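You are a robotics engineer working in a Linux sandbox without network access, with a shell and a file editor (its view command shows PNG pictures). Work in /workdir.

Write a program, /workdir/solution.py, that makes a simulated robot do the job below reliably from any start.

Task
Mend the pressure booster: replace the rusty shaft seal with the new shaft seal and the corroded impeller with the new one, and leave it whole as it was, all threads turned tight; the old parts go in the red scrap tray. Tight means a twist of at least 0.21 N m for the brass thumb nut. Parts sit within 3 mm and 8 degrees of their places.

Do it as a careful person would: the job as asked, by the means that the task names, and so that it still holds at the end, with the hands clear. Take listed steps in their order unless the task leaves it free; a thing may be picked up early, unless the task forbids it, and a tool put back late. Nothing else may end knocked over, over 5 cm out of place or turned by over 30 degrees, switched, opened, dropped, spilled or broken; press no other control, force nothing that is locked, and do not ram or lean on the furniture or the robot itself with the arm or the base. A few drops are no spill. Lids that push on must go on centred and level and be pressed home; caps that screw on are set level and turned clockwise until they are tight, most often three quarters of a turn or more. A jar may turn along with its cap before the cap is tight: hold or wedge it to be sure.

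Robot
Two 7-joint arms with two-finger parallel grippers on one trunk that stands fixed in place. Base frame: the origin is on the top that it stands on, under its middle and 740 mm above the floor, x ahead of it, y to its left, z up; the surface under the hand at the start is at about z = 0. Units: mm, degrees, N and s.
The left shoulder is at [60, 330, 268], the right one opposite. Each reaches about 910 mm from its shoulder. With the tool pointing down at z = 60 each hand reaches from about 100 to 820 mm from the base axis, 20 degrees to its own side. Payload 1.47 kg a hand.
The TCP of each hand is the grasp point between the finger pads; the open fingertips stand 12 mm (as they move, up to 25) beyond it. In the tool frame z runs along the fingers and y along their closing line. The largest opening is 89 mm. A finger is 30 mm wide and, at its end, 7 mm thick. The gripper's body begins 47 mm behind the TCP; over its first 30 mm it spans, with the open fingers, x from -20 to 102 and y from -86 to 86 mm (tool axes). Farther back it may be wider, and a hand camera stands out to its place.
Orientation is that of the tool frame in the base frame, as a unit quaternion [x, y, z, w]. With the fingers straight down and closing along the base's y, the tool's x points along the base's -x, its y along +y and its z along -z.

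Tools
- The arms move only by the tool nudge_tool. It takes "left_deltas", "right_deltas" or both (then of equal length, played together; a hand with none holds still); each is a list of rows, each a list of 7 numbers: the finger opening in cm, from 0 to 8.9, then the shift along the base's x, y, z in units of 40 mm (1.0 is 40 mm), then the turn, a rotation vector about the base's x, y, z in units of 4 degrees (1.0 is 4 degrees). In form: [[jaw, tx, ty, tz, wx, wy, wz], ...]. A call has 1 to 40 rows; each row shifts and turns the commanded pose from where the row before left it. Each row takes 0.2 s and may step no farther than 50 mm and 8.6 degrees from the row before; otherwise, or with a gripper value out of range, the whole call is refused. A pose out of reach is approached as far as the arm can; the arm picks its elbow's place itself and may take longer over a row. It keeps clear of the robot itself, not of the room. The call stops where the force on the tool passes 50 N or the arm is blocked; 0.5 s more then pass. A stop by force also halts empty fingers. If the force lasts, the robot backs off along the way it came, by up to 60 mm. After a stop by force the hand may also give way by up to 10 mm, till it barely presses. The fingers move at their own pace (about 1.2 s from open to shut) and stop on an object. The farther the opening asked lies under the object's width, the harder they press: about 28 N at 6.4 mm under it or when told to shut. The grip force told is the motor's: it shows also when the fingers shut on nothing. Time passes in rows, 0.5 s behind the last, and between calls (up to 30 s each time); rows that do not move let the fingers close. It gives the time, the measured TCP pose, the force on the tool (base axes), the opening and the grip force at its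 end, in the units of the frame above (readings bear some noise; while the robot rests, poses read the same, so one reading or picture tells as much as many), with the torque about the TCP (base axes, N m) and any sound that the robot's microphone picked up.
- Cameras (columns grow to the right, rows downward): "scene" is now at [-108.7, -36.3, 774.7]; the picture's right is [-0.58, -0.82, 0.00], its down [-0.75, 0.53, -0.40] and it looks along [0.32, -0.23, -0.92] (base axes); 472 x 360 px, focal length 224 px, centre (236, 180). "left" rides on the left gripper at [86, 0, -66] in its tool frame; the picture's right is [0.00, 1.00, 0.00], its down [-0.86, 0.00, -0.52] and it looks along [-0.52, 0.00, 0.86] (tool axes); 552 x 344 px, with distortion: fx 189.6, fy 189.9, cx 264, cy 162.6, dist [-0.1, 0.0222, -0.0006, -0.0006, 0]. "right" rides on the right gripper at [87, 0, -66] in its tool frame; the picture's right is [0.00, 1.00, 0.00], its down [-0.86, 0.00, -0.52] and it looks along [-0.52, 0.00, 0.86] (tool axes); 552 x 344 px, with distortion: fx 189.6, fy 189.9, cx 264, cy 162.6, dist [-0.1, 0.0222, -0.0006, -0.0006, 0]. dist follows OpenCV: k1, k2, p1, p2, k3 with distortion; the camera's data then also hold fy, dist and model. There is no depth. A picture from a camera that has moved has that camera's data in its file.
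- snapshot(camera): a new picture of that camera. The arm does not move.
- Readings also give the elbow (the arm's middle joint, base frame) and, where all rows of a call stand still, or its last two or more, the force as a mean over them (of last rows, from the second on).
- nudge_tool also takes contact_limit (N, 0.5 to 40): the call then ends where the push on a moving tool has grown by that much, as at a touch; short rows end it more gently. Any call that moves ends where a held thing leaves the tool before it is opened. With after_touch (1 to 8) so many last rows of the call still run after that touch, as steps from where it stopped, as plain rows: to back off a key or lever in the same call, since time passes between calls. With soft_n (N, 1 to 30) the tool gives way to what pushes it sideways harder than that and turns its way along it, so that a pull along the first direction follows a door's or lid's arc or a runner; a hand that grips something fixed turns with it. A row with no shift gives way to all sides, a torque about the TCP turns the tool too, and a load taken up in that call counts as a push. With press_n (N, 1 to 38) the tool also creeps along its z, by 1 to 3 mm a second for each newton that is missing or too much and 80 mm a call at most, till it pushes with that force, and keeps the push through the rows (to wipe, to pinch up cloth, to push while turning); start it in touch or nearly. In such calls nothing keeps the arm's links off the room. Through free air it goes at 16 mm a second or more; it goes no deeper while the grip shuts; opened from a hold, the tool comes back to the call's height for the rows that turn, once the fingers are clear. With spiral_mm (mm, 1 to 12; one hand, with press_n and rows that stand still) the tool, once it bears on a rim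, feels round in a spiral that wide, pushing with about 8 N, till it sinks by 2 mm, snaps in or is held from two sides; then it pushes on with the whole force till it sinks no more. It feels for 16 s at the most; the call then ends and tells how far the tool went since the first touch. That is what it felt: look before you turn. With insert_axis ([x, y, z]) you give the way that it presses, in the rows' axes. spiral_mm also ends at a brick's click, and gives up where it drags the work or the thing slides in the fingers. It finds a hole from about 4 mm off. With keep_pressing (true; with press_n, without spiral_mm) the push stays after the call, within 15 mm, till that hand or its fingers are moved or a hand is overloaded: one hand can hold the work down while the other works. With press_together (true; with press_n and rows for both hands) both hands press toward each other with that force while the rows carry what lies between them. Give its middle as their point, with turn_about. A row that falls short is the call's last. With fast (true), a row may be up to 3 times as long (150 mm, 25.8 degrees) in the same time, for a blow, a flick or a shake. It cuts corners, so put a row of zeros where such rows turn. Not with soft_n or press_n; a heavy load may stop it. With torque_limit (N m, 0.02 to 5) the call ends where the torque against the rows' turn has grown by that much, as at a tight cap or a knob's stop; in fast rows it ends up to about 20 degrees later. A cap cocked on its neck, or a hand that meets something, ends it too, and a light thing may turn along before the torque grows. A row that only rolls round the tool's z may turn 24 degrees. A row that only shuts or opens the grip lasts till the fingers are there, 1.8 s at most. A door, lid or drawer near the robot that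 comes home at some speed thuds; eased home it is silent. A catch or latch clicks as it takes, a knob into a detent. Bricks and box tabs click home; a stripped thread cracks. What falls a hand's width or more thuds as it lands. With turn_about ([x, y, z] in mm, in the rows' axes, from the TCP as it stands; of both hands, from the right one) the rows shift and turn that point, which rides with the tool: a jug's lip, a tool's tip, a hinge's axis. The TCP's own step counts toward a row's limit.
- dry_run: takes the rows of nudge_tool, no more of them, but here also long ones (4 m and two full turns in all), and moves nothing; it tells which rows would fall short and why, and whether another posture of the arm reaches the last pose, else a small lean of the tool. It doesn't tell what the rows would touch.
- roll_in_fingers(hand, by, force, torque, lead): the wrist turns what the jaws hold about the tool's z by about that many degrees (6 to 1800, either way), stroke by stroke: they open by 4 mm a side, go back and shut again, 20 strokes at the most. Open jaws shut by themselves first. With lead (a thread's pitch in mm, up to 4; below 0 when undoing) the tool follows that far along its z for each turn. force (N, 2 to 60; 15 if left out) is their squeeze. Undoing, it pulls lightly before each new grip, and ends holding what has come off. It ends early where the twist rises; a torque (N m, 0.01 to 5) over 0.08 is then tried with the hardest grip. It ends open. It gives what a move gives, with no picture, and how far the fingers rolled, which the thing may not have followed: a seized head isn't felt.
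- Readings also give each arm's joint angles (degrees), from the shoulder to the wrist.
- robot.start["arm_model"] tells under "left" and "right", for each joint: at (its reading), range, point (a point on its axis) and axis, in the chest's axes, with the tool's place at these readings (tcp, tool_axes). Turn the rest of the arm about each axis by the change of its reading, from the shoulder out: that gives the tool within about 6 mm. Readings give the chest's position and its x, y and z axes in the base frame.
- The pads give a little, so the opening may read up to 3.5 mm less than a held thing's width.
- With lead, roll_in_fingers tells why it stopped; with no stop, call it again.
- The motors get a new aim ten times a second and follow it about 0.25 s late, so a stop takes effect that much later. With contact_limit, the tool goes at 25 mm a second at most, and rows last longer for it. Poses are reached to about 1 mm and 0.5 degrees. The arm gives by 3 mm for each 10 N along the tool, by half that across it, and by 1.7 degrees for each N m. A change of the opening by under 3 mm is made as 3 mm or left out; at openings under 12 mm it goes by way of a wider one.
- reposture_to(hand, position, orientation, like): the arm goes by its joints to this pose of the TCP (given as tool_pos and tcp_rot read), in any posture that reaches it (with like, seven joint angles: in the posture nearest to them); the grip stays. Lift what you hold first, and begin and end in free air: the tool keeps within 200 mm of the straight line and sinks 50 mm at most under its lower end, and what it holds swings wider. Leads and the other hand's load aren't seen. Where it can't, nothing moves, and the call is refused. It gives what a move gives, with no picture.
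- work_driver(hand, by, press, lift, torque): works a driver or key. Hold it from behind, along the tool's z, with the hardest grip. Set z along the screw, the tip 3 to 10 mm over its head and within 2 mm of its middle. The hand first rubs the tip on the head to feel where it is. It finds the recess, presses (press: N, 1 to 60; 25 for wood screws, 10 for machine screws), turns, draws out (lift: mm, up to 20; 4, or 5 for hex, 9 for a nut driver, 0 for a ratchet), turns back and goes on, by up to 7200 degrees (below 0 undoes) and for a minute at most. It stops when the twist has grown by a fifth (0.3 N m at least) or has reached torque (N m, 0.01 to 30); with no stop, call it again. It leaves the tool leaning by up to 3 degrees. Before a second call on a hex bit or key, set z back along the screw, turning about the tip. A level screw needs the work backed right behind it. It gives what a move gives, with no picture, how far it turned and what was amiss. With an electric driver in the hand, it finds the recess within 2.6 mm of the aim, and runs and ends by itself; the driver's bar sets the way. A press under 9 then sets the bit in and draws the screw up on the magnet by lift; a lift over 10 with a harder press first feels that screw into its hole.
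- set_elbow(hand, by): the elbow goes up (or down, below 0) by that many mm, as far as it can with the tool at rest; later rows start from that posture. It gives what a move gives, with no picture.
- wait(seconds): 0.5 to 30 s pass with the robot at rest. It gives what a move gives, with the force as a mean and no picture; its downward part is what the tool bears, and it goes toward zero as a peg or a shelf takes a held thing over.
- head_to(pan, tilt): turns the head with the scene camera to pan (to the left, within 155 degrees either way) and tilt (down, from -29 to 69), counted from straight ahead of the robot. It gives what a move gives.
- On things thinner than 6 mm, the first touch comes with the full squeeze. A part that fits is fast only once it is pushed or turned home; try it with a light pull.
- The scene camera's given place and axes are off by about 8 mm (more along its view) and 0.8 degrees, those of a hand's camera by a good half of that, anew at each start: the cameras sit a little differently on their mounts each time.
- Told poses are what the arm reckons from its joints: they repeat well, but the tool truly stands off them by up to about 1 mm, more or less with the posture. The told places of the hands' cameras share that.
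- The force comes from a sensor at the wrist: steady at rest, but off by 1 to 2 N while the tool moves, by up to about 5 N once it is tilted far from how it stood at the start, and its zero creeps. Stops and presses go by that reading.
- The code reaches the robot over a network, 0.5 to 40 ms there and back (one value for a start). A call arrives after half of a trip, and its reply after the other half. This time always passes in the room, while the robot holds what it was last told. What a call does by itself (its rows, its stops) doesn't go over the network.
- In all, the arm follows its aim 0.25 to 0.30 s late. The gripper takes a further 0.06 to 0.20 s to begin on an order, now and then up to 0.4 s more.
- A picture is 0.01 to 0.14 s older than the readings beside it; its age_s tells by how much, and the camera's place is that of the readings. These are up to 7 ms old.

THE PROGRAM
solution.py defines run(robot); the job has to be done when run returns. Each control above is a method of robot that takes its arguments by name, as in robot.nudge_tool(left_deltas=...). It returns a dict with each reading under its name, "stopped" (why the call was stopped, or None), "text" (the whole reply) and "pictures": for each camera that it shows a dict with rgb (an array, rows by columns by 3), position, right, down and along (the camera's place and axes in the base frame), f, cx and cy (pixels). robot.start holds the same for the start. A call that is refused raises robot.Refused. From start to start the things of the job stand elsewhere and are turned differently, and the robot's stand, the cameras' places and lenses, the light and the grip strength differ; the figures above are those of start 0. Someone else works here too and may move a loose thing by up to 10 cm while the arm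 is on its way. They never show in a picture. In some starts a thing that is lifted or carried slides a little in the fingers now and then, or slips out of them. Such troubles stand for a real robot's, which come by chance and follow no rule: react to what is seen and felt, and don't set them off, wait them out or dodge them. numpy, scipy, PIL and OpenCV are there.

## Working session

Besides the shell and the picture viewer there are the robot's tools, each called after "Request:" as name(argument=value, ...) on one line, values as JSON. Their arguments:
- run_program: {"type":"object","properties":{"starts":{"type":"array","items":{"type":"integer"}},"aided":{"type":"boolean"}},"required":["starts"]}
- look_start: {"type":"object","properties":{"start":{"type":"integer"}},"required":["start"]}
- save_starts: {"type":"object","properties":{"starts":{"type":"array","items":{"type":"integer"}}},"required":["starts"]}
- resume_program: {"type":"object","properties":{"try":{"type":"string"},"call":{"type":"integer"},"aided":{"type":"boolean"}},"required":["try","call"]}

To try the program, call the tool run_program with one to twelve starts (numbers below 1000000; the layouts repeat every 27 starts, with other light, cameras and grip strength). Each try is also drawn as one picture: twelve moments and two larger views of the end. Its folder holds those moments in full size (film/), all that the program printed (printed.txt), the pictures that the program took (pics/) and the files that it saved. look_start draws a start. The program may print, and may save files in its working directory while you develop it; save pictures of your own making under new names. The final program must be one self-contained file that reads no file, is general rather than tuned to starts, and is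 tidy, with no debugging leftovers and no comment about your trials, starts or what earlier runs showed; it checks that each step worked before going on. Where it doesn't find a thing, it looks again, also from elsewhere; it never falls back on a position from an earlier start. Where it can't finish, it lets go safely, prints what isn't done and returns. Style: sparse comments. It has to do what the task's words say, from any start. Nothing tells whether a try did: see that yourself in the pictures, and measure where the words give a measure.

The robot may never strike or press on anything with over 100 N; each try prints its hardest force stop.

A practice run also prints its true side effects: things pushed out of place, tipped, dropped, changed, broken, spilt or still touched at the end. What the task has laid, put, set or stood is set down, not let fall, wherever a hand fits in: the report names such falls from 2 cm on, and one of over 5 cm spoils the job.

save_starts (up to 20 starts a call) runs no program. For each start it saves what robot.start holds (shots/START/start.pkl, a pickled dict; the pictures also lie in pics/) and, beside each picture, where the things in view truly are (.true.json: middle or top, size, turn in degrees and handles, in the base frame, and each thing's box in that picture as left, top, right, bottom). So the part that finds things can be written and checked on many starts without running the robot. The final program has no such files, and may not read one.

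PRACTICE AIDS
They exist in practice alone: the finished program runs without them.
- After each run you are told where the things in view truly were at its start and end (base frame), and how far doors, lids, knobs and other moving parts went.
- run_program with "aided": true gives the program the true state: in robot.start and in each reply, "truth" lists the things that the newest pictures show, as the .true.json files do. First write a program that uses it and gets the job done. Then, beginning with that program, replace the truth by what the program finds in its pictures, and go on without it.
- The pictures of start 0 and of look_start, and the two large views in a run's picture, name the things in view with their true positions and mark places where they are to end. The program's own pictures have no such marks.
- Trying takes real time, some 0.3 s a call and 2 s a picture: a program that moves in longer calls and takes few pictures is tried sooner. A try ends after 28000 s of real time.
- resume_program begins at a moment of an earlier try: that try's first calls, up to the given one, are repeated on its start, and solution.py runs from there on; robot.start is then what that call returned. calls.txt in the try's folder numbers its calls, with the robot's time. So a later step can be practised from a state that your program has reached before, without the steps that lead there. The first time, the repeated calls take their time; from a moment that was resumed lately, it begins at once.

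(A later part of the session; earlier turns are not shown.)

```bash
cd /workdir && ./build.sh && wc -l src/*.py solution.py && cat src/a_head.py src/b_arm.py src/c_room.py
```

```text
    64 src/a_head.py
    76 src/b_arm.py
   105 src/c_room.py
   118 src/d_view.py
   164 src/e_shapes.py
   116 src/f_driver.py
   260 src/g_bench.py
   412 src/h_job.py
  1377 solution.py
  2692 total
"""Mends the pressure booster: strips it, scraps the old impeller and seal, fits the new ones and closes it again."""
import re
from collections import namedtuple
from contextlib import suppress
from itertools import chain

import cv2
import numpy as np
from scipy import ndimage
from scipy.optimize import least_squares
from scipy.spatial import cKDTree
from scipy.spatial.transform import Rotation

UP = np.array([0.0, 0.0, 1.0])


class Failed(Exception):
    """A step did not work."""


class Lost(Failed):
    """A part is not where it should be."""

    def __init__(self, message, part):
        super().__init__(message)
        part.lost = True


def wrap(angle, period=360):
    return (angle + period / 2) % period - period / 2


def direction(angle):
    a = np.radians(angle)
    return np.stack([np.cos(a), np.sin(a)], -1)


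def bearing(v):
    return np.degrees(np.arctan2(v[..., 1], v[..., 0]))


def length(v):
    return np.linalg.norm(v, axis=-1)


def turned(xy, angle):
    c, s = np.moveaxis(direction(angle), -1, 0)
    return np.stack([c * xy[..., 0] - s * xy[..., 1], s * xy[..., 0] + c * xy[..., 1]], -1)


def at_height(xy, z):
    return np.concatenate([xy[..., :2], np.broadcast_to(z, xy.shape[:-1])[..., None]], -1)


def grid(*axes):
    return np.stack(np.meshgrid(*axes, indexing='ij'), -1).astype(float)


def placed(points, pose):
    """`points` of a thing that stands at each pose (x, y, z, turn)."""
    pose = np.expand_dims(pose, tuple(range(-points.ndim, -1)))
    return at_height(turned(points, pose[..., 3]) + pose[..., :2], points[..., 2] + pose[..., 2])


# ---- The arms: kinematics and room needed ----

SIDE = {'left': 1, 'right': -1}
JOINTS = np.array([[0, 0, 268], [0, 0, 268], [0, 0, 561], [52.5, 0, 561], [-25, 0, 903.5], [-25, 0, 903.5],
                   [-101, 0, 1000.5]])
TCP = np.array([-101, 0, 1150.3])
JOINT_RANGE = np.array([[-170, -110, -170, 25, -170, -90, -168], [170, 110, 170, 177, 170, 170, 168]])
PINCH = 19.0  # parts are held this far beyond the TCP, near the ends of the pads


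def foot(hand):
    return np.array([60.0, 330.0 * SIDE[hand]])


def attitude(heading, lean=0):
    """Fingers down, the camera toward `heading`, the wrist leaning toward the camera by `lean`."""
    return Rotation.from_euler('ZY', np.stack(np.broadcast_arrays(heading + 180, 180 - lean), -1), degrees=True)


def link_frames(hand, q):
    rot, shift, frames = np.eye(3)[None], at_height(foot(hand), 0)[None], []
    for i, point in enumerate(JOINTS):
        axis = np.array([0, 1, 0] if i % 2 else [0, 0, -SIDE[hand]])
        step = Rotation.from_rotvec(np.outer(q[:, i], axis), degrees=True).as_matrix()
        shift, rot = shift + rot @ point - rot @ step @ point, rot @ step
        frames.append((rot, shift, rot @ axis))
    return frames, rot @ TCP + shift, rot * [-1, -1, 1]


def postures(hand, pinch, rot, start=None):
    """Joint angles that bring the pinch point to each pose, and whether they do.

    The elbow stands upright, or where it drifts on the straight way from the posture `start`."""
    tcp = np.atleast_2d(pinch - rot.apply([0, 0, PINCH]))
    axes = rot.as_matrix().reshape(-1, 3, 3)
    outward = bearing(tcp[:, :2] - 200 * axes[:, :2, 2] - foot(hand))
    q = np.tile([0.0, -5, 0, 115, 0, 70, 0], (len(tcp), 1))
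    q[:, 0], q[:, 6] = -SIDE[hand] * outward, SIDE[hand] * wrap(bearing(axes[:, :, 0]) - outward)
    free, shares = [0, 1, 3, 4, 5, 6], np.ones(10)
    if start is not None:
        q[:], free, shares = start, np.arange(7), 1 / np.r_[20:0:-1, 1, 1, 1]
    for share in shares:
        frames, tip, tool = link_frames(hand, q)
        error = np.c_[(tcp - tip) / 1000, Rotation.from_matrix(axes @ tool.transpose(0, 2, 1)).as_rotvec()]
        rates = np.stack([np.c_[np.cross(a, tip - r @ p - s) / 1000, a] for (r, s, a), p in zip(frames, JOINTS)], 1)
        rates, aim = rates[:, free], error * np.repeat([1, share], 3)
        step = np.linalg.solve(rates @ rates.transpose(0, 2, 1) + 1e-5 * np.eye(len(free)), rates @ aim[..., None])
        q[:, free] += np.degrees(step[..., 0]).clip(-25, 25)
    return q, (length(error) < 1e-3) & (q > JOINT_RANGE[0]).all(1) & (q < JOINT_RANGE[1]).all(1)


LINK_BALLS = {  # x, y toward the other arm, z, radius, with all joints at zero
    1: [[0, 72, 268, 50], [0, 72, 330, 48], [0, 60, 375, 48], [0, 0, 400, 48]],
    2: [[0, 0, 455, 46], [5, 5, 500, 48], [10, 55, 520, 48], [52, 62, 561, 50], [52, 0, 561, 48]],
    3: [[52, -62, 561, 48], [10, -60, 605, 46], [-25, -40, 640, 46], [-25, 0, 680, 44], [-25, 0, 740, 42]],
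    4: [[-25, 0, 800, 46], [-25, 0, 850, 58], [-25, 0, 903, 58]],
    5: [[-101, 0, 880, 46], [-101, 0, 930, 45], [-101, 0, 980, 42]]}


def hand_balls(opening):
    y = opening / 2
    half = np.array([[9, y + 4, 18, 6], [-9, y + 4, 18, 6], [8, y + 5, 5, 8], [-8, y + 5, 5, 8], [0, y + 6, -14, 16],
                     [0, y + 18, -38, 17], [0, y + 28, -64, 16], [0, 30, -68, 23], [0, 18, -100, 33]])
    return np.vstack([half, half * [1, -1, 1, 1],
                      [[0, 0, -68, 24], [0, 0, -135, 42], [-32, 0, -92, 22], [55, 0, -88, 12], [86, 0, -66, 19]]])


def balls(hand, q, opening):
    """Centres, for each posture, and radii of balls that cover an arm."""
    frames, tcp, tool = link_frames(hand, q)
    groups = [(*frames[i][:2], np.array(b) * [1, -SIDE[hand], 1, 1]) for i, b in LINK_BALLS.items()]
    groups.append((tool, tcp, hand_balls(opening)))
    centres = [b[:, :3] @ rot.transpose(0, 2, 1) + shift[:, None] for rot, shift, b in groups]
    return np.concatenate(centres, 1), np.concatenate([b[:, 3] for *_, b in groups])


TRAVEL_Z = 350.0
LEAFLET_SLOPE = np.array([np.sin(np.radians(30)), 0, np.cos(np.radians(30))])
STUDS = 62 * direction(np.array([0, 117, -117]))  # the pump's x runs from its axis away from its side outlet
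WORK_ZONE = np.array([[-700, -675], [455, 675]])
SET_DOWN_ZONE = np.array([[-90, -560], [330, 560]])


class Pose(namedtuple('Pose', 'point heading lean')):
    """Where the hand's pinch point is and how the hand stands."""

    def raised(self, by):
        return self._replace(point=self.point + by * UP)

    def backed_to(self, z):
        rise = z - self.point[..., 2]
        aside = (rise * np.tan(np.radians(np.clip(self.lean, -25, 25))))[..., None] * direction(self.heading)
        return self._replace(point=self.point + at_height(aside, rise))


def reaching(tip, heading, lean):
    """The pose over tip's x and y in which the fingers' lowest corner is at tip's z."""
    drop = 5.5 * np.cos(np.radians(lean)) + 15 * np.abs(np.sin(np.radians(lean)))
    return Pose(tip + np.multiply.outer(drop, UP), heading, lean)


def span(low, high):
    return np.linspace(low, high, int((high - low) / 8) + 2)


def drum(centre, radius, low, high):
    rim = direction(span(0, 7 * radius) * 360 / (7 * radius))
    return np.vstack([at_height(centre + radius * rim, z) for z in span(low, high)]
                     + [at_height(centre + r * rim, high) for r in span(0, radius)])


def sphere(centre, radius):
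    z = np.linspace(-1, 1, int(radius ** 2 / 15))
    return centre + radius * at_height(np.sqrt(1 - z * z)[:, None] * direction(137.5 * np.arange(len(z))), z)


def block(low, high):
    return grid(*map(span, low, high)).reshape(-1, 3)


class Room:
    """What the working arm has to keep clear of, as clouds of points."""

    def __init__(self, hand, pump, other_arm):
        self.hand, self.pump = hand, pump
        mast = drum((0, 0), 36, 100, 700)
        mast[:, 0] += 6 - 0.264 * mast[:, 2]
        self.tall = [mast, drum((-170, 0), 120, 700, 850)]
        self.tall += [sphere(centre, radius + 22) for centre, radius in zip(other_arm[0][0], other_arm[1])]
        self.fixed = self.tall + [drum((0, 0), 48, 0, 50), block((-105, -26, 90), (81, 26, 112))]
        for x, y in map(foot, SIDE):
            self.fixed += [drum((x, y), 66, 0, 320), block((x - 100, y - 25, 10), (x - 50, y + 25, 60))]
        flange = drum((0, 0), 75, 104, 112)
        body = [block((-80, -80, 10), (80, 80, 10)), drum((0, 0), 60, 10, 95), flange[length(flange[:, :2]) > 60]]
        self.fixed.append(placed(np.vstack(body + [drum(stud, 3, 112, 180) for stud in STUDS]), pump))

    def inside(self, zone, points):
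        local = turned(points[..., :2] - self.pump[:2], -self.pump[3])
        return np.minimum(local - zone[0], zone[1] - local).min(-1)

    def gaps(self, q, reached, opening, others=()):
        """The least room round the arm in each posture; below zero where it is not reached."""
        centres, radii = balls(self.hand, q, opening)
        tree = cKDTree(np.vstack([*self.fixed, *others]), balanced_tree=False, compact_nodes=False)
        things = tree.query(centres, distance_upper_bound=90)[0]
        things[:, :len(LINK_BALLS[1])] = np.inf  # the shoulder sits on the arm's own foot
        bench = np.where(radii > 17, centres[..., 2], np.inf)  # only the fingers may come near it
        room = (np.min([self.inside(WORK_ZONE, centres), things, bench], 0) - radii).min(1)
        return np.where(reached, room, -1)

    def clearance(self, poses, opening, others, lift=0):
        """The least room on the way down to each of these poses."""
        clear = poses.raised(lift)
        way = [poses] + [clear.backed_to(np.minimum(clear.point[..., 2] + rise, TRAVEL_Z))
                         for rise in (12, 30, 55, 85, 130, 200, 400)]
        heading, lean = np.tile(poses.heading, len(way)), np.tile(poses.lean, len(way))
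        q, reached = postures(self.hand, np.vstack([p.point for p in way]), attitude(heading, lean))
        return self.gaps(q, reached, opening, others).reshape(len(way), -1).min(0)

    def turning_room(self, pose, headings, leans, opening, others=()):
        """The room that is left once the hand has turned on the spot from a pose to each of these attitudes."""
        start = postures(self.hand, pose.point, attitude(pose.heading, pose.lean))[0]
        return self.gaps(*postures(self.hand, pose.point, attitude(headings, leans), start), opening, others)

    def swing_is_free(self, start, end, laden):
        """Whether the straight way between two postures keeps well clear of all, or as clear as its ends do."""
        way = np.linspace(start, end, 40)
        centres, radii = balls(self.hand, way, 89)
        things = cKDTree(np.vstack(self.tall)).query(centres, distance_upper_bound=200)[0]
        room = (np.minimum(things, self.inside(WORK_ZONE, centres) + 25) - radii)[:, len(LINK_BALLS[1]):]
        if laden:  # a load stays over the bench
            room = np.c_[room, self.inside(SET_DOWN_ZONE, link_frames(self.hand, way)[1]) + 70]
        return (room > np.minimum(room[[0, -1]].min(0) - 8, 50)).all()

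    def awkwardness(self, poses, opening, others, lift=0):
        room = self.clearance(poses, opening, others, lift)
        wrist = np.abs(wrap(poses.heading - bearing(poses.point[:, :2] - foot(self.hand))))
        cost = np.maximum(0, 25 - room) ** 2 / 10 + np.abs(poses.lean) + np.maximum(wrist / 30, wrist - 130)
        return np.where(room > 2, cost, np.inf)
```

```bash
cd /workdir && cat src/f_driver.py src/g_bench.py
```

```text
# ---- Moving one arm ----

class Arm:
    def __init__(self, robot, hand):
        self.robot, self.hand, self.reply = robot, hand, robot.start
        self.opening = float(self['finger_gap'])
        self.mount = np.zeros(6)
        self.room = self.held = None

    def __getitem__(self, reading):
        return np.array(self.reply[f'{self.hand}_{reading}'], float)

    @property
    def pose(self):
        x, _, z = Rotation.from_quat(self['tcp_rot']).as_matrix().T
        return Pose(self['tool_pos'] + PINCH * z, bearing(x), -np.degrees(np.arcsin(x[2])))

    @property
    def travel_z(self):
        return self.held.kind.carried_at if self.held else TRAVEL_Z

    def rows(self, way, step, turn):
        """Rows along a list of poses and finger openings, each with the index of the one it leads to."""
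        tcp, rot, opening, rows = self['tool_pos'], Rotation.from_quat(self['tcp_rot']), self.opening, []
        for index, stop in enumerate(way):
            if not isinstance(stop, Pose):
                opening = stop
                rows.append((index, [opening / 10, 0, 0, 0, 0, 0, 0]))
                continue
            next_rot = attitude(stop.heading, stop.lean)
            next_tcp = stop.point - next_rot.apply(PINCH * UP)
            shift, spin = next_tcp - tcp, (next_rot * rot.inv()).as_rotvec(degrees=True)
            n = int(max(length(shift) / step, length(spin) / turn)) + 1
            rows += [(index, [opening / 10, *(shift / n / 40).tolist(), *(spin / n / 4).tolist()])] * n
            tcp, rot = next_tcp, next_rot
        return rows

    def move(self, *way, step=30, turn=8, **limits):
        """Goes through poses and finger openings; tells whether one of the given limits ended it."""
        while way:
            indices, rows = zip(*self.rows(way, step, turn))
            self.reply = self.robot.nudge_tool(**{self.hand + '_deltas': list(rows[:40])}, **limits)
            self.check_hold()
            stopped, done = self.reply['stopped'], min(40, len(rows))
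            self.opening = 10 * rows[done - 1][0]
            if stopped and 'left the tool' in stopped:  # nothing is held: the fingers came off what they touched
                done = int(re.search(r'\d+', stopped).group()) - 1
            elif stopped and limits.keys() - {'fast'}:
                return True
            elif stopped:
                raise Failed(f'the arm {stopped}')
            way = way[indices[done]:] if done < len(rows) else ()
        return False

    def check_hold(self):
        part = self.held
        if part and self['finger_gap'] < 10:
            self.held, part.pose = None, np.r_[self.pose.point[:2], 0, 0]
            raise Lost(f'the {part.name} slipped out of the fingers', part)

    def can_go(self, *way):
        rows = [row for _, row in self.rows(way, 60, 25)]
        return 'would fall short' not in self.robot.dry_run(**{self.hand + '_deltas': rows})['text']

    def settle(self, pose, **how):
        self.move(pose, **how)
        if length(self.pose.point - pose.point) > 0.7:
            self.move(pose)

    def touch(self, pose, force=3):
        return self.move(pose, step=1.5, contact_limit=force)

    def press(self, force, **how):
        self.move(*[self.opening] * 3, press_n=force, insert_axis=[0, 0, -1], **how)

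    def rise(self, lift=0):
        clear = self.pose.raised(lift)
        if clear.point[2] < self.travel_z - 10:
            self.move(clear, clear.backed_to(self.travel_z))
        elif lift:
            self.move(clear)

    def swing_to(self, pose):
        rot = attitude(pose.heading, pose.lean)
        try:
            self.reply = self.robot.reposture_to(
                hand=self.hand, position=(pose.point - rot.apply(PINCH * UP)).tolist(),
                orientation=rot.as_quat().tolist(), like=postures(self.hand, pose.point, rot)[0][0].tolist())
        except self.robot.Refused:
            return False
        self.check_hold()
        if self.reply['stopped']:
            raise Failed(f"the arm {self.reply['stopped']}")
        return True

    def travel(self, pose):
        """Swings to a pose, with the hand drawn in if something is in the way."""
        end = postures(self.hand, pose.point, attitude(pose.heading, pose.lean))[0][0]
        if self.room and not self.room.swing_is_free(self['joint angles'], end, self.held):
            for outward in -SIDE[self.hand] * np.array([self['joint angles'][0], end[0]]):
                self.swing_to(Pose(at_height(foot(self.hand) + 195 * direction(outward), TRAVEL_Z), outward, 0))
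        return self.swing_to(pose)

    def hover(self, pose, lift=0):
        """Goes high over a pose; tells whether the way down to it is open."""
        self.rise()
        return self.travel(pose.raised(lift).backed_to(self.travel_z)) and self.can_go(pose.raised(lift), pose)

    def park(self):
        self.rise()
        self.travel(Pose(at_height(foot(self.hand) + [330, 0], 480), -90 * SIDE[self.hand], 0))

    def look(self):
        return View(self.robot.snapshot(camera=self.hand)['pictures'][self.hand], self.mount)


# ---- What is where ----

# width: across the grip; tips: height of the fingertips over the underside; grips: the hand's headings on it
Kind = namedtuple('Kind', 'radius height width tips grips carried_at is_inverted', defaults=[None])
TURNS, QUARTERS = np.arange(0, 360, 10), np.arange(0, 360, 90)
NUTS = Kind(14, 15, 27, 2, TURNS, 265, nut_is_inverted)
SEALS = Kind(14, 22, 27, 5, TURNS, 270, seal_is_inverted)
IMPELLERS = Kind(36, 20, 20, 10, QUARTERS, 275)
CASINGS = Kind(75, 80, 39, 57, np.arange(18, 360, 36), TRAVEL_Z)
LOOKOUTS = ([(170, -130, 0), (230, -130, -170), (310, 100, 0), (300, 400, 20), (200, 540, 20), (30, 560, 100)],
            [(120, -250, -90), (330, -100, -60), (130, 0, -10), (-20, 130, -150), (260, 280, -30), (-130, 420, 170)])


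class Part:
    def __init__(self, name, kind, shapes, lying_shape, least, pose=None):
        self.name, self.kind, self.shapes, self.lying_shape, self.pose = name, kind, shapes, lying_shape, pose
        self.lost = self.strayed = self.lying = False
        self.least = least  # the likeness from which it counts as seen
        self.hold = None  # the hand's heading relative to the part, and its lean

    @property
    def on_pump(self):
        return self.pose[2] >= CASING_SEAT

    @property
    def grips(self):
        return QUARTERS if self.lying else self.kind.grips

    def is_at(self, pose):
        return length((self.pose - pose)[:2]) < 4 and self.on_pump

    def grasp(self, pose, turn, lean):
        return reaching(pose[:3] + self.kind.tips * UP, pose[3] + turn, lean)


def lift_from(pose):
    """How far a part has to go straight up from a pose to be free."""
    return STUD_TOP + 15 - pose[2] if pose[2] >= CASING_SEAT else 30 * (pose[2] == TRAY_FLOOR)


def within(places, pose, half_size):
    return (np.abs(turned(places[..., :2] - pose[:2], -pose[3])) < half_size).all(-1)


def best(found, least):
    score, pose = max(found, key=lambda f: f[0], default=(0, None))
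    return pose if score > least else None


class Bench:
    def __init__(self, robot):
        self.robot, self.arm, self.parts = robot, None, []

    def head_views(self):
        yield View(self.robot.start['pictures']['scene'])
        for pan in (0, 90, -90):
            self.robot.head_to(pan=pan, tilt=69)
            yield View(self.robot.snapshot(camera='scene')['pictures']['scene'])

    def look_from(self, places):
        arm, views = self.arm, []
        arm.rise()
        for x, y, heading in places:
            pose = Pose(np.array([x, y, TRAVEL_Z]), heading, 0)
            if arm.room.clearance(pose, 40, [])[0] > 10 and arm.travel(pose):
                views.append(arm.look())
        return views

    def look_closely(self, part, place):
        """Views of a place from up to three sides, from as low as there is room for two."""
        arm, others = self.arm, self.loose(part) + self.inside_studs(place)
        for height in (60, 110, 170, 240):
            point, views, used = place[:3] + height * UP, [], np.zeros(0)
            for heading in bearing(place[:2] - foot(arm.hand)) + np.arange(-130, 140, 20):
                pose = Pose(point, heading, 0)
                if (heading - used > 90).all() and arm.room.clearance(pose, 40, others)[0] > 10 and arm.hover(pose):
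                    arm.move(pose)
                    views, used = views + [arm.look()], np.r_[used, heading]
            if len(views) > 1:
                break
        return views

    def look_round(self):
        for lookouts in LOOKOUTS:
            yield self.look_from(np.array(lookouts) * [1, SIDE[self.arm.hand], SIDE[self.arm.hand]])

    def find_pump(self):
        pump = next((p for p in map(sight_pump, self.head_views()) if p is not None), None)
        if pump is None:
            raise Failed('the pump was not found')
        if not self.arm:
            self.arm, self.idle = (Arm(self.robot, h) for h in sorted(SIDE, key=lambda h: length(foot(h) - pump[:2])))
        arm, views = self.arm, []
        self.idle.park()
        arm.move(40)
        for turns in ((-135, -45, 45, 135), (100, 0, -100)):
            for turn in turns:
                heading = bearing(pump[:2] - foot(arm.hand)) + turn
                aside, z = (0, TRAVEL_Z) if abs(turn) > 90 else (-20, 265)
                if arm.swing_to(Pose(at_height(pump[:2] + aside * direction(heading), z), heading, 0)):
                    views.append(arm.look())
            fit = calibrate(views, pump)
            if fit:
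                arm.mount, self.pump = fit
                arm.room = Room(arm.hand, self.pump, balls(self.idle.hand, self.idle['joint angles'][None], 89))
                return views
        raise Failed("the pump's nuts were not made out")

    def survey(self):
        views = self.find_pump()
        self.studs = [np.r_[stud, 0] for stud in placed(at_height(STUDS, NUT_SEAT), self.pump)]
        self.nuts = [Part('nut', NUTS, NUT, LYING_NUT, 1.55, stud) for stud in self.studs]
        self.casing = Part('casing', CASINGS, CASING, None, 1.45, self.seat(CASING_SEAT))
        self.old_impeller = Part('corroded impeller', IMPELLERS, CORRODED_IMPELLER, None, 1.1, self.seat(IMPELLER_SEAT))
        self.old_seal = Part('rusty seal', SEALS, RUSTY_SEAL, LYING_RUSTY_SEAL, 1.3, self.seat(SEAL_SEAT))
        self.new_impeller = Part('new impeller', IMPELLERS, IMPELLER, None, 1.1)
        self.new_seal = Part('new seal', SEALS, SEAL, LYING_SEAL, 1.5)
        self.parts = [*self.nuts, self.casing, self.old_impeller, self.old_seal, self.new_impeller, self.new_seal]
        for more in self.look_round():
            views += more
            if self.see_tray(views) and all(self.see(part, views, self.pump, 500) for part in self.parts[-2:]):
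                break
        else:
            raise Failed('the scrap tray and the new parts were not all found')
        self.find_leaflet(views)
        self.map_clutter(views)

    def find_leaflet(self, views):
        leaflet = best(search(views, LEAFLET, self.pump, 500, 8), 1.1)
        if leaflet is None:
            leaflet = best(search(list(self.head_views()), LEAFLET, self.pump, 500, 8), 1.0)
        if leaflet is not None:
            sheet = on_leaflet(block((-64, -86, 0), (265, 338, 0)))
            for clouds in (self.arm.room.fixed, self.arm.room.tall):
                clouds.append(placed(np.vstack([sheet, block((-32, -86, 0), (165, 338, 0))]), leaflet))

    def map_clutter(self, views):
        self.cells = self.pump[:3] + grid(np.arange(-500, 500, 5), np.arange(-650, 650, 5), [3])[:, :, 0]
        share, seen = bareness(views, self.cells)
        self.bare = share >= 0.5
        blobs = ndimage.label((share < 0.3) & (seen > 1))[0]
        known = blobs[self.distance(self.arm.room.fixed + self.loose()) < 15]
        clutter = self.cells[(blobs > 0) & ~np.isin(blobs, known)]
        self.arm.room.fixed += [at_height(clutter, z) for z in (15, 42)]

    def seat(self, z):
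        """A pose on the pump's axis; the flats of the shaft stand across the side outlet."""
        return self.pump + [0, 0, z, 90 * (z == IMPELLER_SEAT)]

    def correct(self, stud, off):
        """Shifts a stud to where it was felt, and the pump by this stud's share."""
        stud[:2] += off
        for pose in [part.pose for part in self.parts if part.is_at(self.pump)] + [self.pump]:
            pose[:2] += off / len(STUDS)

    def in_tray(self, pose):
        return within(pose, self.tray, TRAY_SIZE)

    def loose(self, but=None):
        drums = [drum(p.pose[:2], p.kind.radius, p.pose[2], p.pose[2] + p.kind.height)
                 for p in self.parts if p is not but and not p.on_pump]
        return drums + [placed(oblong(*TRAY_SIZE, 28, 24)[:, 0], self.tray)]

    def inside_studs(self, place):
        """What stands in the pump's middle, unless the place is one of the pump's own."""
        if min(length((place - own)[:2]) for own in [self.pump, *self.studs]) < 5:
            return []
        sizes = [(5, SHAFT_TOP)]
        for part in self.parts:
            if part.is_at(self.pump):
                top = part.pose[2] + part.kind.height
                sizes += [(12, top), (50, top - 36)] if part.kind is CASINGS else [(part.kind.radius - 4, top - 6)]
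        return [drum(self.pump[:2], radius, SEAL_SEAT, top) for radius, top in sizes]

    def distance(self, clouds):
        points = np.vstack(clouds)
        tree = cKDTree(np.unique(points[points[:, 2] < 400, :2].round(), axis=0))
        return np.minimum(tree.query(self.cells[..., :2], distance_upper_bound=200)[0], 200)

    def free_spots(self, part, most=6):
        """Places on the bare bench for a part, the handiest first; the best one for the casing is kept free."""
        xy, others, arm = self.cells[..., :2], self.loose(part), self.arm
        if part is not self.casing and self.casing.on_pump:
            others += [drum(spot[:2], CASINGS.radius, 0, CASINGS.height) for spot in self.free_spots(self.casing)[:1]]
        room = np.minimum(5 * ndimage.distance_transform_edt(self.bare), self.distance(arm.room.fixed + others))
        room, reach = room - part.kind.radius, length(xy - foot(arm.hand))
        merit = np.minimum(room, 50) - length(xy - self.pump[:2]) / 10
        merit[(room < 12) | (reach < 215) | (reach > 700) | (arm.room.inside(SET_DOWN_ZONE, xy) < 0)] = -np.inf
        found = []
        while len(found) < most and np.isfinite(merit.max()):
            found.append(np.r_[xy.reshape(-1, 2)[merit.argmax()], 0, 0])
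            merit[length(xy - found[-1][:2]) < 70] = -np.inf
        return found

    def tray_spots(self, part):
        x, y = (32, 8) if part.kind is IMPELLERS else (48, 23)
        places = [np.r_[p, 0] for p in placed(grid([-x, x], [0, -y, y], [TRAY_FLOOR]).reshape(-1, 3), self.tray)]
        others = [p for p in self.parts if p is not part and self.in_tray(p.pose)]
        return [s for s in places if all(length((s - p.pose)[:2]) > p.kind.radius + 30 for p in others)]

    def see_tray(self, views):
        pose = best(search(views, TRAY, self.pump, 600, 12), 1.4)
        if pose is not None:
            self.tray = pose
        return pose is not None

    def sightings(self, part, views, centre, reach, tries=4):
        step = 2.5 if reach < 200 or part.kind.radius < 20 else 5
        others = [p for p in self.parts if p is not part and p.pose is not None and not p.is_at(self.pump)]
        found = search(views, part.shapes, centre, reach, step, min(len(views), 2), tries)
        return [(score, pose) for score, pose in found
                if all(length((pose - p.pose)[:3]) > min(p.kind.radius + 4, 50) for p in others)]

    def see(self, part, views, centre, reach):
        """Updates the part's pose from these views; tells whether it was there."""
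        pose = best(self.sightings(part, views, centre, reach), part.least)
        if pose is not None:
            part.pose = refined(views[0], part.shapes[-1], pose) if len(views) == 1 else pose
        return pose is not None

    def resting_places(self, part):
        """Where a lost part may lie: the middle and the reach of each level."""
        levels = [(self.pump, 600), (self.seat(SEAL_SEAT - 2), 72), (self.casing.pose + [0, 0, 52, 0], 52)]
        if part.kind is NUTS:
            return levels + [(stud + [0, 0, THREAD, 0], 3) for stud in self.studs]
        return levels + [(self.seat(z), 3) for z in range(SEAL_SEAT + 2, STUD_TOP + 2, 4)]

    def examine(self, part, place):
        """Looks closely whether and how the part lies near a place."""
        views, places = self.look_closely(part, place), []
        for centre, reach in self.resting_places(part):
            near = around(np.r_[place[:2], centre[2], 0], 16, 2)
            places.append(near[(length((near - centre)[:, :2]) < 1.45 * reach) & (abs(centre[2] - place[2]) < 15)])
        places = np.vstack(places)
        places[:, 2] = np.max([places[:, 2], TRAY_FLOOR * self.in_tray(places), 10 * within(places, self.pump, 80)], 0)
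        fits = [match(views, shape, places) for shape in (part.shapes[-1], part.lying_shape) if shape and views]
        pose = best(fits, min(part.least, 1.3))
        if pose is not None:
            part.pose, part.lying, part.lost, part.strayed = pose, pose is not fits[0][1], False, True
        return not part.lost

    def seek(self, part):
        """Looks for a part all round the place where it was last, then over the whole bench."""
        headings = bearing(part.pose[:2] - foot(self.arm.hand)) + np.array([-120, -40, 40, 120])
        views = self.look_from(at_height(part.pose[:2] - 20 * direction(headings), headings))
        ruled_out = np.vstack(self.arm.room.fixed)
        ruled_out = ruled_out[(ruled_out[:, 2] < 55) & ~within(ruled_out, self.pump, 90)] * [1, 1, 0]
        for more in chain([[]], self.look_round()):
            views += more
            found = [f for level in self.resting_places(part) if views for f in self.sightings(part, views, *level, 12)]
            for _ in range(3):
                place = best([f for f in found if length(ruled_out - f[1][:3]).min() > 9], 0.7)
                if place is None:
                    break
                if self.examine(part, place):
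                    return
                ruled_out = np.vstack([ruled_out, place[:3]])
        raise Failed(f'the {part.name} was not found')
```

```bash
cd /workdir && cat src/h_job.py
```

```text
# ---- The job ----

LEANS = (0, 10, 18, 25, 32, 40, -10, -20, -30, -40, -50)
TIPPING = np.array([18, -2, -22, -42, -62])  # the hand's leans while it tips a part over
TIGHT = 0.21  # N m


def arc(middle, start, end):
    """Poses from one turn to another about a stud, along its thread."""
    turns = np.linspace(start, end, int(abs(end - start) / (15 if middle.lean else 23)) + 2)[1:]
    return [Pose(middle.point + PITCH * turn / 360 * UP, middle.heading + turn, middle.lean) for turn in turns]


class Job:
    def __init__(self, robot):
        self.bench = Bench(robot)

    @property
    def arm(self):
        return self.bench.arm

    def costs(self, part, pose, turns, leans):
        holds = grid(turns, leans)
        grasps = part.grasp(pose, *holds.reshape(-1, 2).T)
        others = self.bench.loose(part) + self.bench.inside_studs(pose)
        return self.arm.room.awkwardness(grasps, part.kind.width + 12, others, lift_from(pose)).reshape(holds.shape[:2])

    def approach(self, part, goals, period, leans, limit=np.inf):
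        """Hovers over the part in a hold that also suits one of the goals, where it may be turned by `period`."""
        grips = part.grips
        if period:
            there = [self.costs(part, goal, grips + by, leans) for goal in goals for by in range(0, 360, period)]
        else:
            there = [self.costs(part, goal, TURNS[::2], leans).min(0) for goal in goals]
        here = self.costs(part, part.pose, grips, leans)
        cost = np.where(here < limit, here + np.min(there, 0), np.inf)
        for _ in range(6):
            if np.isinf(cost.min()):
                break
            i, j = np.unravel_index(cost.argmin(), cost.shape)
            part.hold = grips[i], leans[j]
            if self.arm.hover(part.grasp(part.pose, *part.hold), lift_from(part.pose)):
                return True
            cost[np.abs(wrap(grips - grips[i])) <= 10, j] = np.inf
        return False

    def pick(self, part, goals, period=0, leans=LEANS, limit=np.inf):
        """Takes the part up; tells whether there is a hold that suits the goals."""
        arm, bench = self.arm, self.bench
        for _ in range(5):
            arm.rise()
            arm.move(part.kind.width + 12)
            if not goals or not self.approach(part, goals, period, leans, limit):
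                return False
            planned, lift = part.grasp(part.pose, *part.hold), lift_from(part.pose)
            arm.move(planned.raised(lift).backed_to(planned.point[2] + max(55, lift)))
            if not (part.is_at(bench.pump) or part.lying or bench.see(part, [arm.look()], part.pose, 130)):
                raise Lost(f'the {part.name} is not where it was', part)
            turn = min(part.grips, key=lambda grip: abs(wrap(part.pose[3] + grip - planned.heading)))
            grasp = part.grasp(part.pose, turn, planned.lean)
            if length(grasp.point - planned.point) > 8 or abs(wrap(grasp.heading - planned.heading)) > 12:
                continue
            part.hold = turn, planned.lean
            arm.settle(grasp.backed_to(part.pose[2] + part.kind.height + 15))
            if arm.move(grasp, step=4, contact_limit=5) and arm.pose.point[2] > grasp.point[2] + 3:
                raise Lost(f'the fingers met something at the {part.name}', part)
            self.grip(part)
            arm.move(arm.pose.raised(lift or 8), step=4)
            arm.rise()
            return True
        raise Lost(f'the {part.name} is not where it was', part)

    def grip(self, part):
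        self.arm.move(0, 0)
        if not (10 if part.lying else part.kind.width - 4) < self.arm['finger_gap'] < part.kind.width + 4:
            raise Lost(f'the fingers did not get the {part.name}', part)
        self.arm.held = part

    def release(self, part, pose):
        self.arm.held, part.pose = None, pose
        self.arm.move(part.kind.width + 12)

    def fetch(self, part, goals, period=0, leans=LEANS):
        """Like pick, by way of a free spot where no easy hold suits both places."""
        if not self.pick(part, goals, period, leans, limit=42):
            self.put_aside(part)
            if not self.pick(part, goals, period, leans):
                raise Failed(f'there is no room for the hand with the {part.name}')

    def take_up(self, part):
        """Takes the part in a hold that suits the free spots, and gives these."""
        places = self.bench.free_spots(part)
        if not self.pick(part, places):
            raise Failed(f'there is no room for the hand at the {part.name}')
        return places

    def put_aside(self, part):
        self.set_down(part, self.take_up(part))

    def carry(self, part, goals, period=0):
        """Hovers over the handiest goal; gives the part's pose and the hand's pose there."""
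        turn, lean = part.hold
        turns = np.arange(0, 360, period or 10)
        cost = np.array([self.costs(part, goal, turn + turns, [lean])[:, 0] + 2 * i for i, goal in enumerate(goals)])
        for _ in range(10):
            if not np.isfinite(cost).any():
                break
            i, j = np.unravel_index(cost.argmin(), cost.shape)
            pose = goals[i] + [0, 0, 0, turns[j]]
            if self.arm.hover(part.grasp(pose, turn, lean), lift_from(pose)):
                return pose, part.grasp(pose, turn, lean)
            cost[i] += np.where(np.abs(wrap(turns - turns[j])) <= 10, np.inf, 15)
        raise Failed(f'there is no room to put the {part.name}')

    def in_hand(self, part, view):
        """The pose that the held part should have and the one that it has."""
        hand, shape = self.arm.pose, part.shapes[-1]
        nominal = np.r_[hand.point - part.grasp(np.zeros(4), *part.hold).point, hand.heading - part.hold[0]]
        turns = np.arange(-12, 13) if part.kind is CASINGS else [0]
        poses = nominal + grid([0], [0], np.arange(-16, 4, 0.5), turns).reshape(-1, 4)
        pose = poses[likeness([view], shape._replace(spots=shape.spots[:1]), poses).argmax()]
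        return nominal, pose + snap_to_edges(view, lambda c: placed(shape.edges, pose + c), [0.5, 0.5, 3, 3])

    def slide(self, part):
        """How far the held part has sunk and turned in the fingers."""
        if part.lying:
            return 0, 0
        nominal, pose = self.in_hand(part, self.arm.look())
        return nominal[2] - pose[2], (pose[3] - nominal[3]) * (part.kind is CASINGS)

    def holds_inverted(self, part):
        view = self.arm.look()
        return part.kind.is_inverted(view, self.in_hand(part, view)[1])

    def set_down(self, part, places, period=0):
        arm = self.arm
        pose, grasp = self.carry(part, places, period)
        sunk, lift = max(0, self.slide(part)[0]), lift_from(pose)
        arm.move(grasp.raised(lift).backed_to(grasp.point[2] + sunk + 45))
        met = arm.move(grasp.raised(sunk + max(lift, 8)), grasp.raised(sunk + 8), step=5, contact_limit=5)
        if not (met or arm.touch(grasp.raised(-5))) or arm.pose.point[2] > grasp.point[2] + sunk + 12:
            self.bench.bare[length(self.bench.cells - pose[:3]) < 20] = False
            raise Failed(f'the {part.name} did not come down on its place')
        self.release(part, pose)
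        arm.rise(lift)

    def tipping_place(self, part):
        """A free spot for the held part, turned the way along which the hand has room to lean right over."""
        arm, others = self.arm, self.bench.loose(part)
        for spot in sorted(self.bench.free_spots(part, 20), key=lambda spot: length(spot[:2] - part.pose[:2])):
            for heading in bearing(spot[:2] - foot(arm.hand)) + np.outer([85, 65, 105, 45, 125], [-1, 1]).ravel():
                place, grasp = spot + [0, 0, 0, heading], reaching(spot[:3], heading, TIPPING[0])
                over = grasp.raised(8)._replace(lean=TIPPING[-1])
                if (arm.room.turning_room(grasp.raised(8), heading, TIPPING, 40, others).min() > 15
                        and arm.room.clearance(grasp, 40, others)[0] > 15
                        and arm.room.clearance(part.grasp(place, *part.hold), 40, others)[0] > 15
                        and arm.hover(grasp) and arm.can_go(grasp.raised(20), over.raised(20), over)):
                    return place
        raise Failed(f'there is no room to stand the {part.name} up')

    def tip_over(self, part):
        """Rolls an inverted part onto its side, or a lying one onto its end."""
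        arm, heading, height = self.arm, part.pose[3], 13 if part.lying else part.kind.height - 10
        grasp = reaching(at_height(part.pose[:2] + 3 * direction(heading), max(0, height - 10)), heading, TIPPING[0])
        arm.settle(grasp.raised(30))
        arm.touch(grasp)
        self.grip(part)
        part.hold = 0, TIPPING[0]
        middle = attitude(heading, TIPPING[0]).inv().apply(at_height(part.pose, height) - arm.pose.point)
        over = Pose(at_height(part.pose, 8) - attitude(heading, TIPPING[-1]).apply(middle), heading, TIPPING[-1])
        arm.move(arm.pose.raised(20), over.raised(25), turn=4)
        arm.touch(over)
        self.release(part, part.pose)
        part.lying = not part.lying
        arm.move(over.raised(45), grasp.raised(40))

    def fetch_upright(self, part, goal, period, leans):
        """Like fetch; a part that has fallen over is first stood up."""
        for _ in range(4):
            if part.lying:
                self.take_up(part)
            else:
                self.fetch(part, [goal], period, leans)
                if not (part.strayed and part.kind.is_inverted and self.holds_inverted(part)):
                    return
            self.set_down(part, [self.tipping_place(part)], 360)
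            if self.arm.hover(reaching(part.pose[:3], part.pose[3], TIPPING[0])):
                for _ in range(1 if part.lying else 2):
                    self.tip_over(part)
        raise Lost(f'the {part.name} does not stand the right way up', part)

    def insert(self, part, grasp, depth, force):
        """Lowers the held part over its shaft or studs, whose tips are `depth` over where it is to rest."""
        arm = self.arm
        for harder in (1, 1.25, 1.5):
            arm.move(grasp.raised(depth + 30))
            sunk, twisted = self.slide(part)
            aim = grasp._replace(heading=grasp.heading - twisted)
            arm.settle(aim.raised(depth + max(sunk, 0) + 8), step=10)
            arm.touch(aim._replace(point=at_height(arm.pose.point, aim.point[2] + min(sunk, 0) - 6)))
            if arm.pose.point[2] > aim.point[2] + 2:
                arm.press(harder * force, spiral_mm=4)
            if arm.pose.point[2] < aim.point[2] + max(sunk, 0) + 4:
                return
            arm.move(aim.raised(depth + 8), step=5)
        raise Failed(f'the {part.name} did not go on')

    def press_home(self, part, force=0, lean=0):
        """Feels with the fingertips whether the part's top is as low as it belongs, and presses it down if not."""
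        arm, top = self.arm, part.pose[:3] + part.kind.height * UP
        over = reaching(top - at_height(5 * np.sign(lean) * direction(arm.pose.heading), 0), arm.pose.heading, lean)
        arm.move(arm.pose.raised(top[2] + 22 - arm.pose.point[2]))
        arm.move(over.raised(14), 14)
        arm.touch(over.raised(-4))
        if force and arm.pose.point[2] > over.point[2] + 1.3:
            arm.move(*[arm.opening] * 12, press_n=force)
        proud = arm.pose.point[2] - over.point[2]
        arm.rise(20)
        if abs(proud) > 2.8:
            raise Lost(f'the top of the {part.name} is {proud:.0f} mm off its height', part)

    def scrap(self, part):
        bench = self.bench
        if part.on_pump or not bench.in_tray(part.pose):
            self.fetch(part, bench.tray_spots(part))
            self.carry(part, bench.tray_spots(part))
            if not any(map(bench.see_tray, chain([[self.arm.look()]], bench.look_round()))):
                raise Failed('the scrap tray was not found')
            self.set_down(part, bench.tray_spots(part))

    def fit(self, part, seat, tip, force):
        period = part.shapes[-1].period
        self.fetch_upright(part, seat, period, (0, 10))
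        pose, grasp = self.carry(part, [seat], period)
        self.insert(part, grasp, tip - seat[2], force)
        self.release(part, pose)
        self.press_home(part, 1.4 * force)

    def strokes(self, nut, stud):
        """Ways to turn a nut, the best first: the hand's pose in mid stroke and the stroke's angle."""
        headings = bearing(stud[:2] - foot(self.arm.hand)) + np.arange(-135, 136, 5)
        pipe = drum(self.bench.pump[:2], 8, 170, CASING_SEAT + CASINGS.height)
        ways = []
        for lean in LEANS[:4]:
            room = self.arm.room.clearance(nut.grasp(stud, headings, np.full(len(headings), lean)), 36, [pipe], 25)
            for free in ndimage.find_objects(ndimage.label(room > 7)[0]):
                ways.append((nut.grasp(stud, headings[free].mean(), lean), np.ptp(headings[free])))
        ways = sorted((way for way in ways if way[1] >= 45), key=lambda way: 3 * way[0].lean - way[1])
        if not ways:
            raise Failed('there is no room to turn a nut')
        return ways

    def reach_stud(self, ways):
        """Hovers over a stud and gives the widest stroke there that the arm can make."""
        arm = self.arm

        def farthest(middle, turn):
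            turns = np.arange(turn, 0, -5 * np.sign(turn))
            for short in turns[arm.room.turning_room(middle, middle.heading + turns, middle.lean, 36) > 6]:
                if arm.can_go(middle.raised(30), middle, *arc(middle, 0, short + 5 * np.sign(turn))):
                    return short
            return 0
        for middle, angle in ways:
            if arm.hover(middle, 30):
                ends = farthest(middle, -angle / 2), farthest(middle, angle / 2)
                if np.ptp(ends) >= 45:
                    return middle._replace(heading=middle.heading + np.mean(ends)), np.ptp(ends)
        raise Failed('there is no room to turn a nut')

    def swivel(self, middle, to, *then):
        self.arm.move(*arc(middle, wrap(self.arm.pose.heading - middle.heading), to), *then, turn=24, fast=True)

    def stroke(self, middle, angle):
        """Turns back, grips, turns by `angle` along the thread and lets go."""
        self.swivel(middle, -angle / 2, 18, *arc(middle, -angle / 2, angle / 2), 18, 36)

    def feel_nut(self, middle, angle):
        """How far off its supposed place a nut is: each grip draws the hand onto its middle."""
        across, off = [], []
        for turn in np.array([1, -1]) * min(45, angle / 2):
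            self.swivel(middle, turn, 0, 0)
            across.append(direction(self.arm.pose.heading + 90))
            off.append(across[-1] @ (self.arm.pose.point - middle.point)[:2])
            self.arm.move(36)
        return np.linalg.lstsq(np.vstack([across, 0.3 * np.eye(2)]), off + [0, 0], rcond=None)[0]

    def unscrew(self, nut, stud):
        arm = self.arm
        arm.move(36)
        middle, angle = self.reach_stud(self.strokes(nut, stud))
        arm.settle(middle.raised(30))
        arm.move(middle, step=8)
        off = self.feel_nut(middle, angle)
        self.bench.correct(stud, off)
        middle, done = middle._replace(point=middle.point + at_height(off, 0)), 0
        for needed in 360 * THREAD / PITCH + np.array([90, 450, 1200, 2400]):
            while done < needed:
                here = middle.raised(min(THREAD, PITCH * (done + angle / 2) / 360))
                self.stroke(here, angle)
                done += angle
            self.swivel(here, 0)
            self.grip(nut)
            if not arm.touch(arm.pose.raised(14), 9):
                nut.hold = here.heading, here.lean
                arm.rise(16)
                return self.set_down(nut, self.bench.free_spots(nut))
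            self.release(nut, stud)
        raise Failed('a nut does not come off')

    def take_off(self, part):
        if part.kind is NUTS and part.pose[2] == NUT_SEAT:
            self.unscrew(part, part.pose)
        elif part.on_pump or self.bench.in_tray(part.pose):
            self.put_aside(part)

    def tighten(self, middle, angle):
        """A slow stroke with the hardest grip; tells whether the nut held against enough twist."""
        arm, twist = self.arm, 0
        self.swivel(middle, angle / 2, 0, 0)
        if arm.move(*arc(middle, angle / 2, -angle / 2), turn=4, torque_limit=0.12):
            for _ in range(20):
                if twist > 1.45 * TIGHT or wrap(arm.pose.heading - middle.heading) < -angle / 2:
                    break
                arm.move(Pose(arm.pose.point, arm.pose.heading - 2.5, middle.lean), 0, 0)
                twist = max(twist, arm['torque'][2])
        arm.move(36)
        return twist > 1.2 * TIGHT

    def screw_on(self, nut, stud):
        arm, ways = self.arm, self.strokes(nut, stud)[:1]
        if nut.pose[2] == NUT_SEAT:
            self.unscrew(nut, stud)
        self.fetch_upright(nut, stud, 0, [ways[0][0].lean])
        middle, angle = self.reach_stud(ways)
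        self.insert(nut, middle.raised(THREAD), STUD_TOP - NUT_SEAT - THREAD, 5)
        self.release(nut, stud)
        arm.move(36)
        left = 360 * THREAD / PITCH
        while left > 65:
            by = min(angle, left - 45)
            self.stroke(middle.raised(PITCH * (left - by / 2) / 360), -by)
            left -= by
        if not any(self.tighten(middle, angle) for _ in range(int(1500 / angle))):
            raise Failed('a nut does not get tight')
        self.swivel(middle, 0)
        self.press_home(nut, lean=middle.lean)

    def let_go(self):
        """Sets down whatever is held and lifts the hand clear."""
        arm = self.arm
        if arm.held:
            arm.rise(60 * (arm.pose.point[2] < 230))
            self.set_down(arm.held, self.bench.free_spots(arm.held))
        else:
            arm.move(max(arm.opening, arm['finger_gap'] + 8, 36))
            arm.rise(20 * (arm.pose.point[2] < 230))

    def recover(self):
        self.let_go()
        for part in self.bench.parts:
            if part.lost:
                self.bench.seek(part)

    def attempt(self, name, step, *arguments):
        troubles = []
        while len(troubles) < 12 and not any(troubles.count(t) > 3 for t in troubles if 'slipped' not in t):
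            try:
                if troubles and self.arm:
                    self.recover()
                step(*arguments)
                return True
            except Failed as failure:
                print(f'While {name}: {failure}.')
                troubles.append(str(failure))
        return False

    def give_up(self):
        for action in (self.let_go, self.lower_here, self.arm.park):
            with suppress(Failed):
                action()

    def lower_here(self):
        arm = self.arm
        if arm.held:
            arm.move(arm.pose.raised(-TRAVEL_Z), step=5, contact_limit=3)
            self.release(arm.held, arm.held.pose)

    def steps(self):
        bench = self.bench
        yield 'looking round', bench.survey
        for nut in bench.nuts:
            yield 'taking the nuts off', self.take_off, nut
        yield 'taking the casing off', self.take_off, bench.casing
        yield 'scrapping the corroded impeller', self.scrap, bench.old_impeller
        yield 'scrapping the rusty seal', self.scrap, bench.old_seal
        yield 'fitting the new seal', self.fit, bench.new_seal, bench.seat(SEAL_SEAT), SHAFT_TOP, 25
        yield 'fitting the new impeller', self.fit, bench.new_impeller, bench.seat(IMPELLER_SEAT), SHAFT_TOP, 10
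        yield 'putting the casing back', self.fit, bench.casing, bench.seat(CASING_SEAT), STUD_TOP, 8
        for nut, stud in zip(bench.nuts, bench.studs):
            yield 'screwing the nuts on', self.screw_on, nut, stud
        yield 'clearing the hand away', self.arm.park


def run(robot):
    job = Job(robot)
    for name, *step in job.steps():
        if not job.attempt(name, *step):
            if job.arm:
                job.give_up()
            print(f'Not done: {name} and all that follows it.')
            return
    print('The pressure booster is mended.')
```

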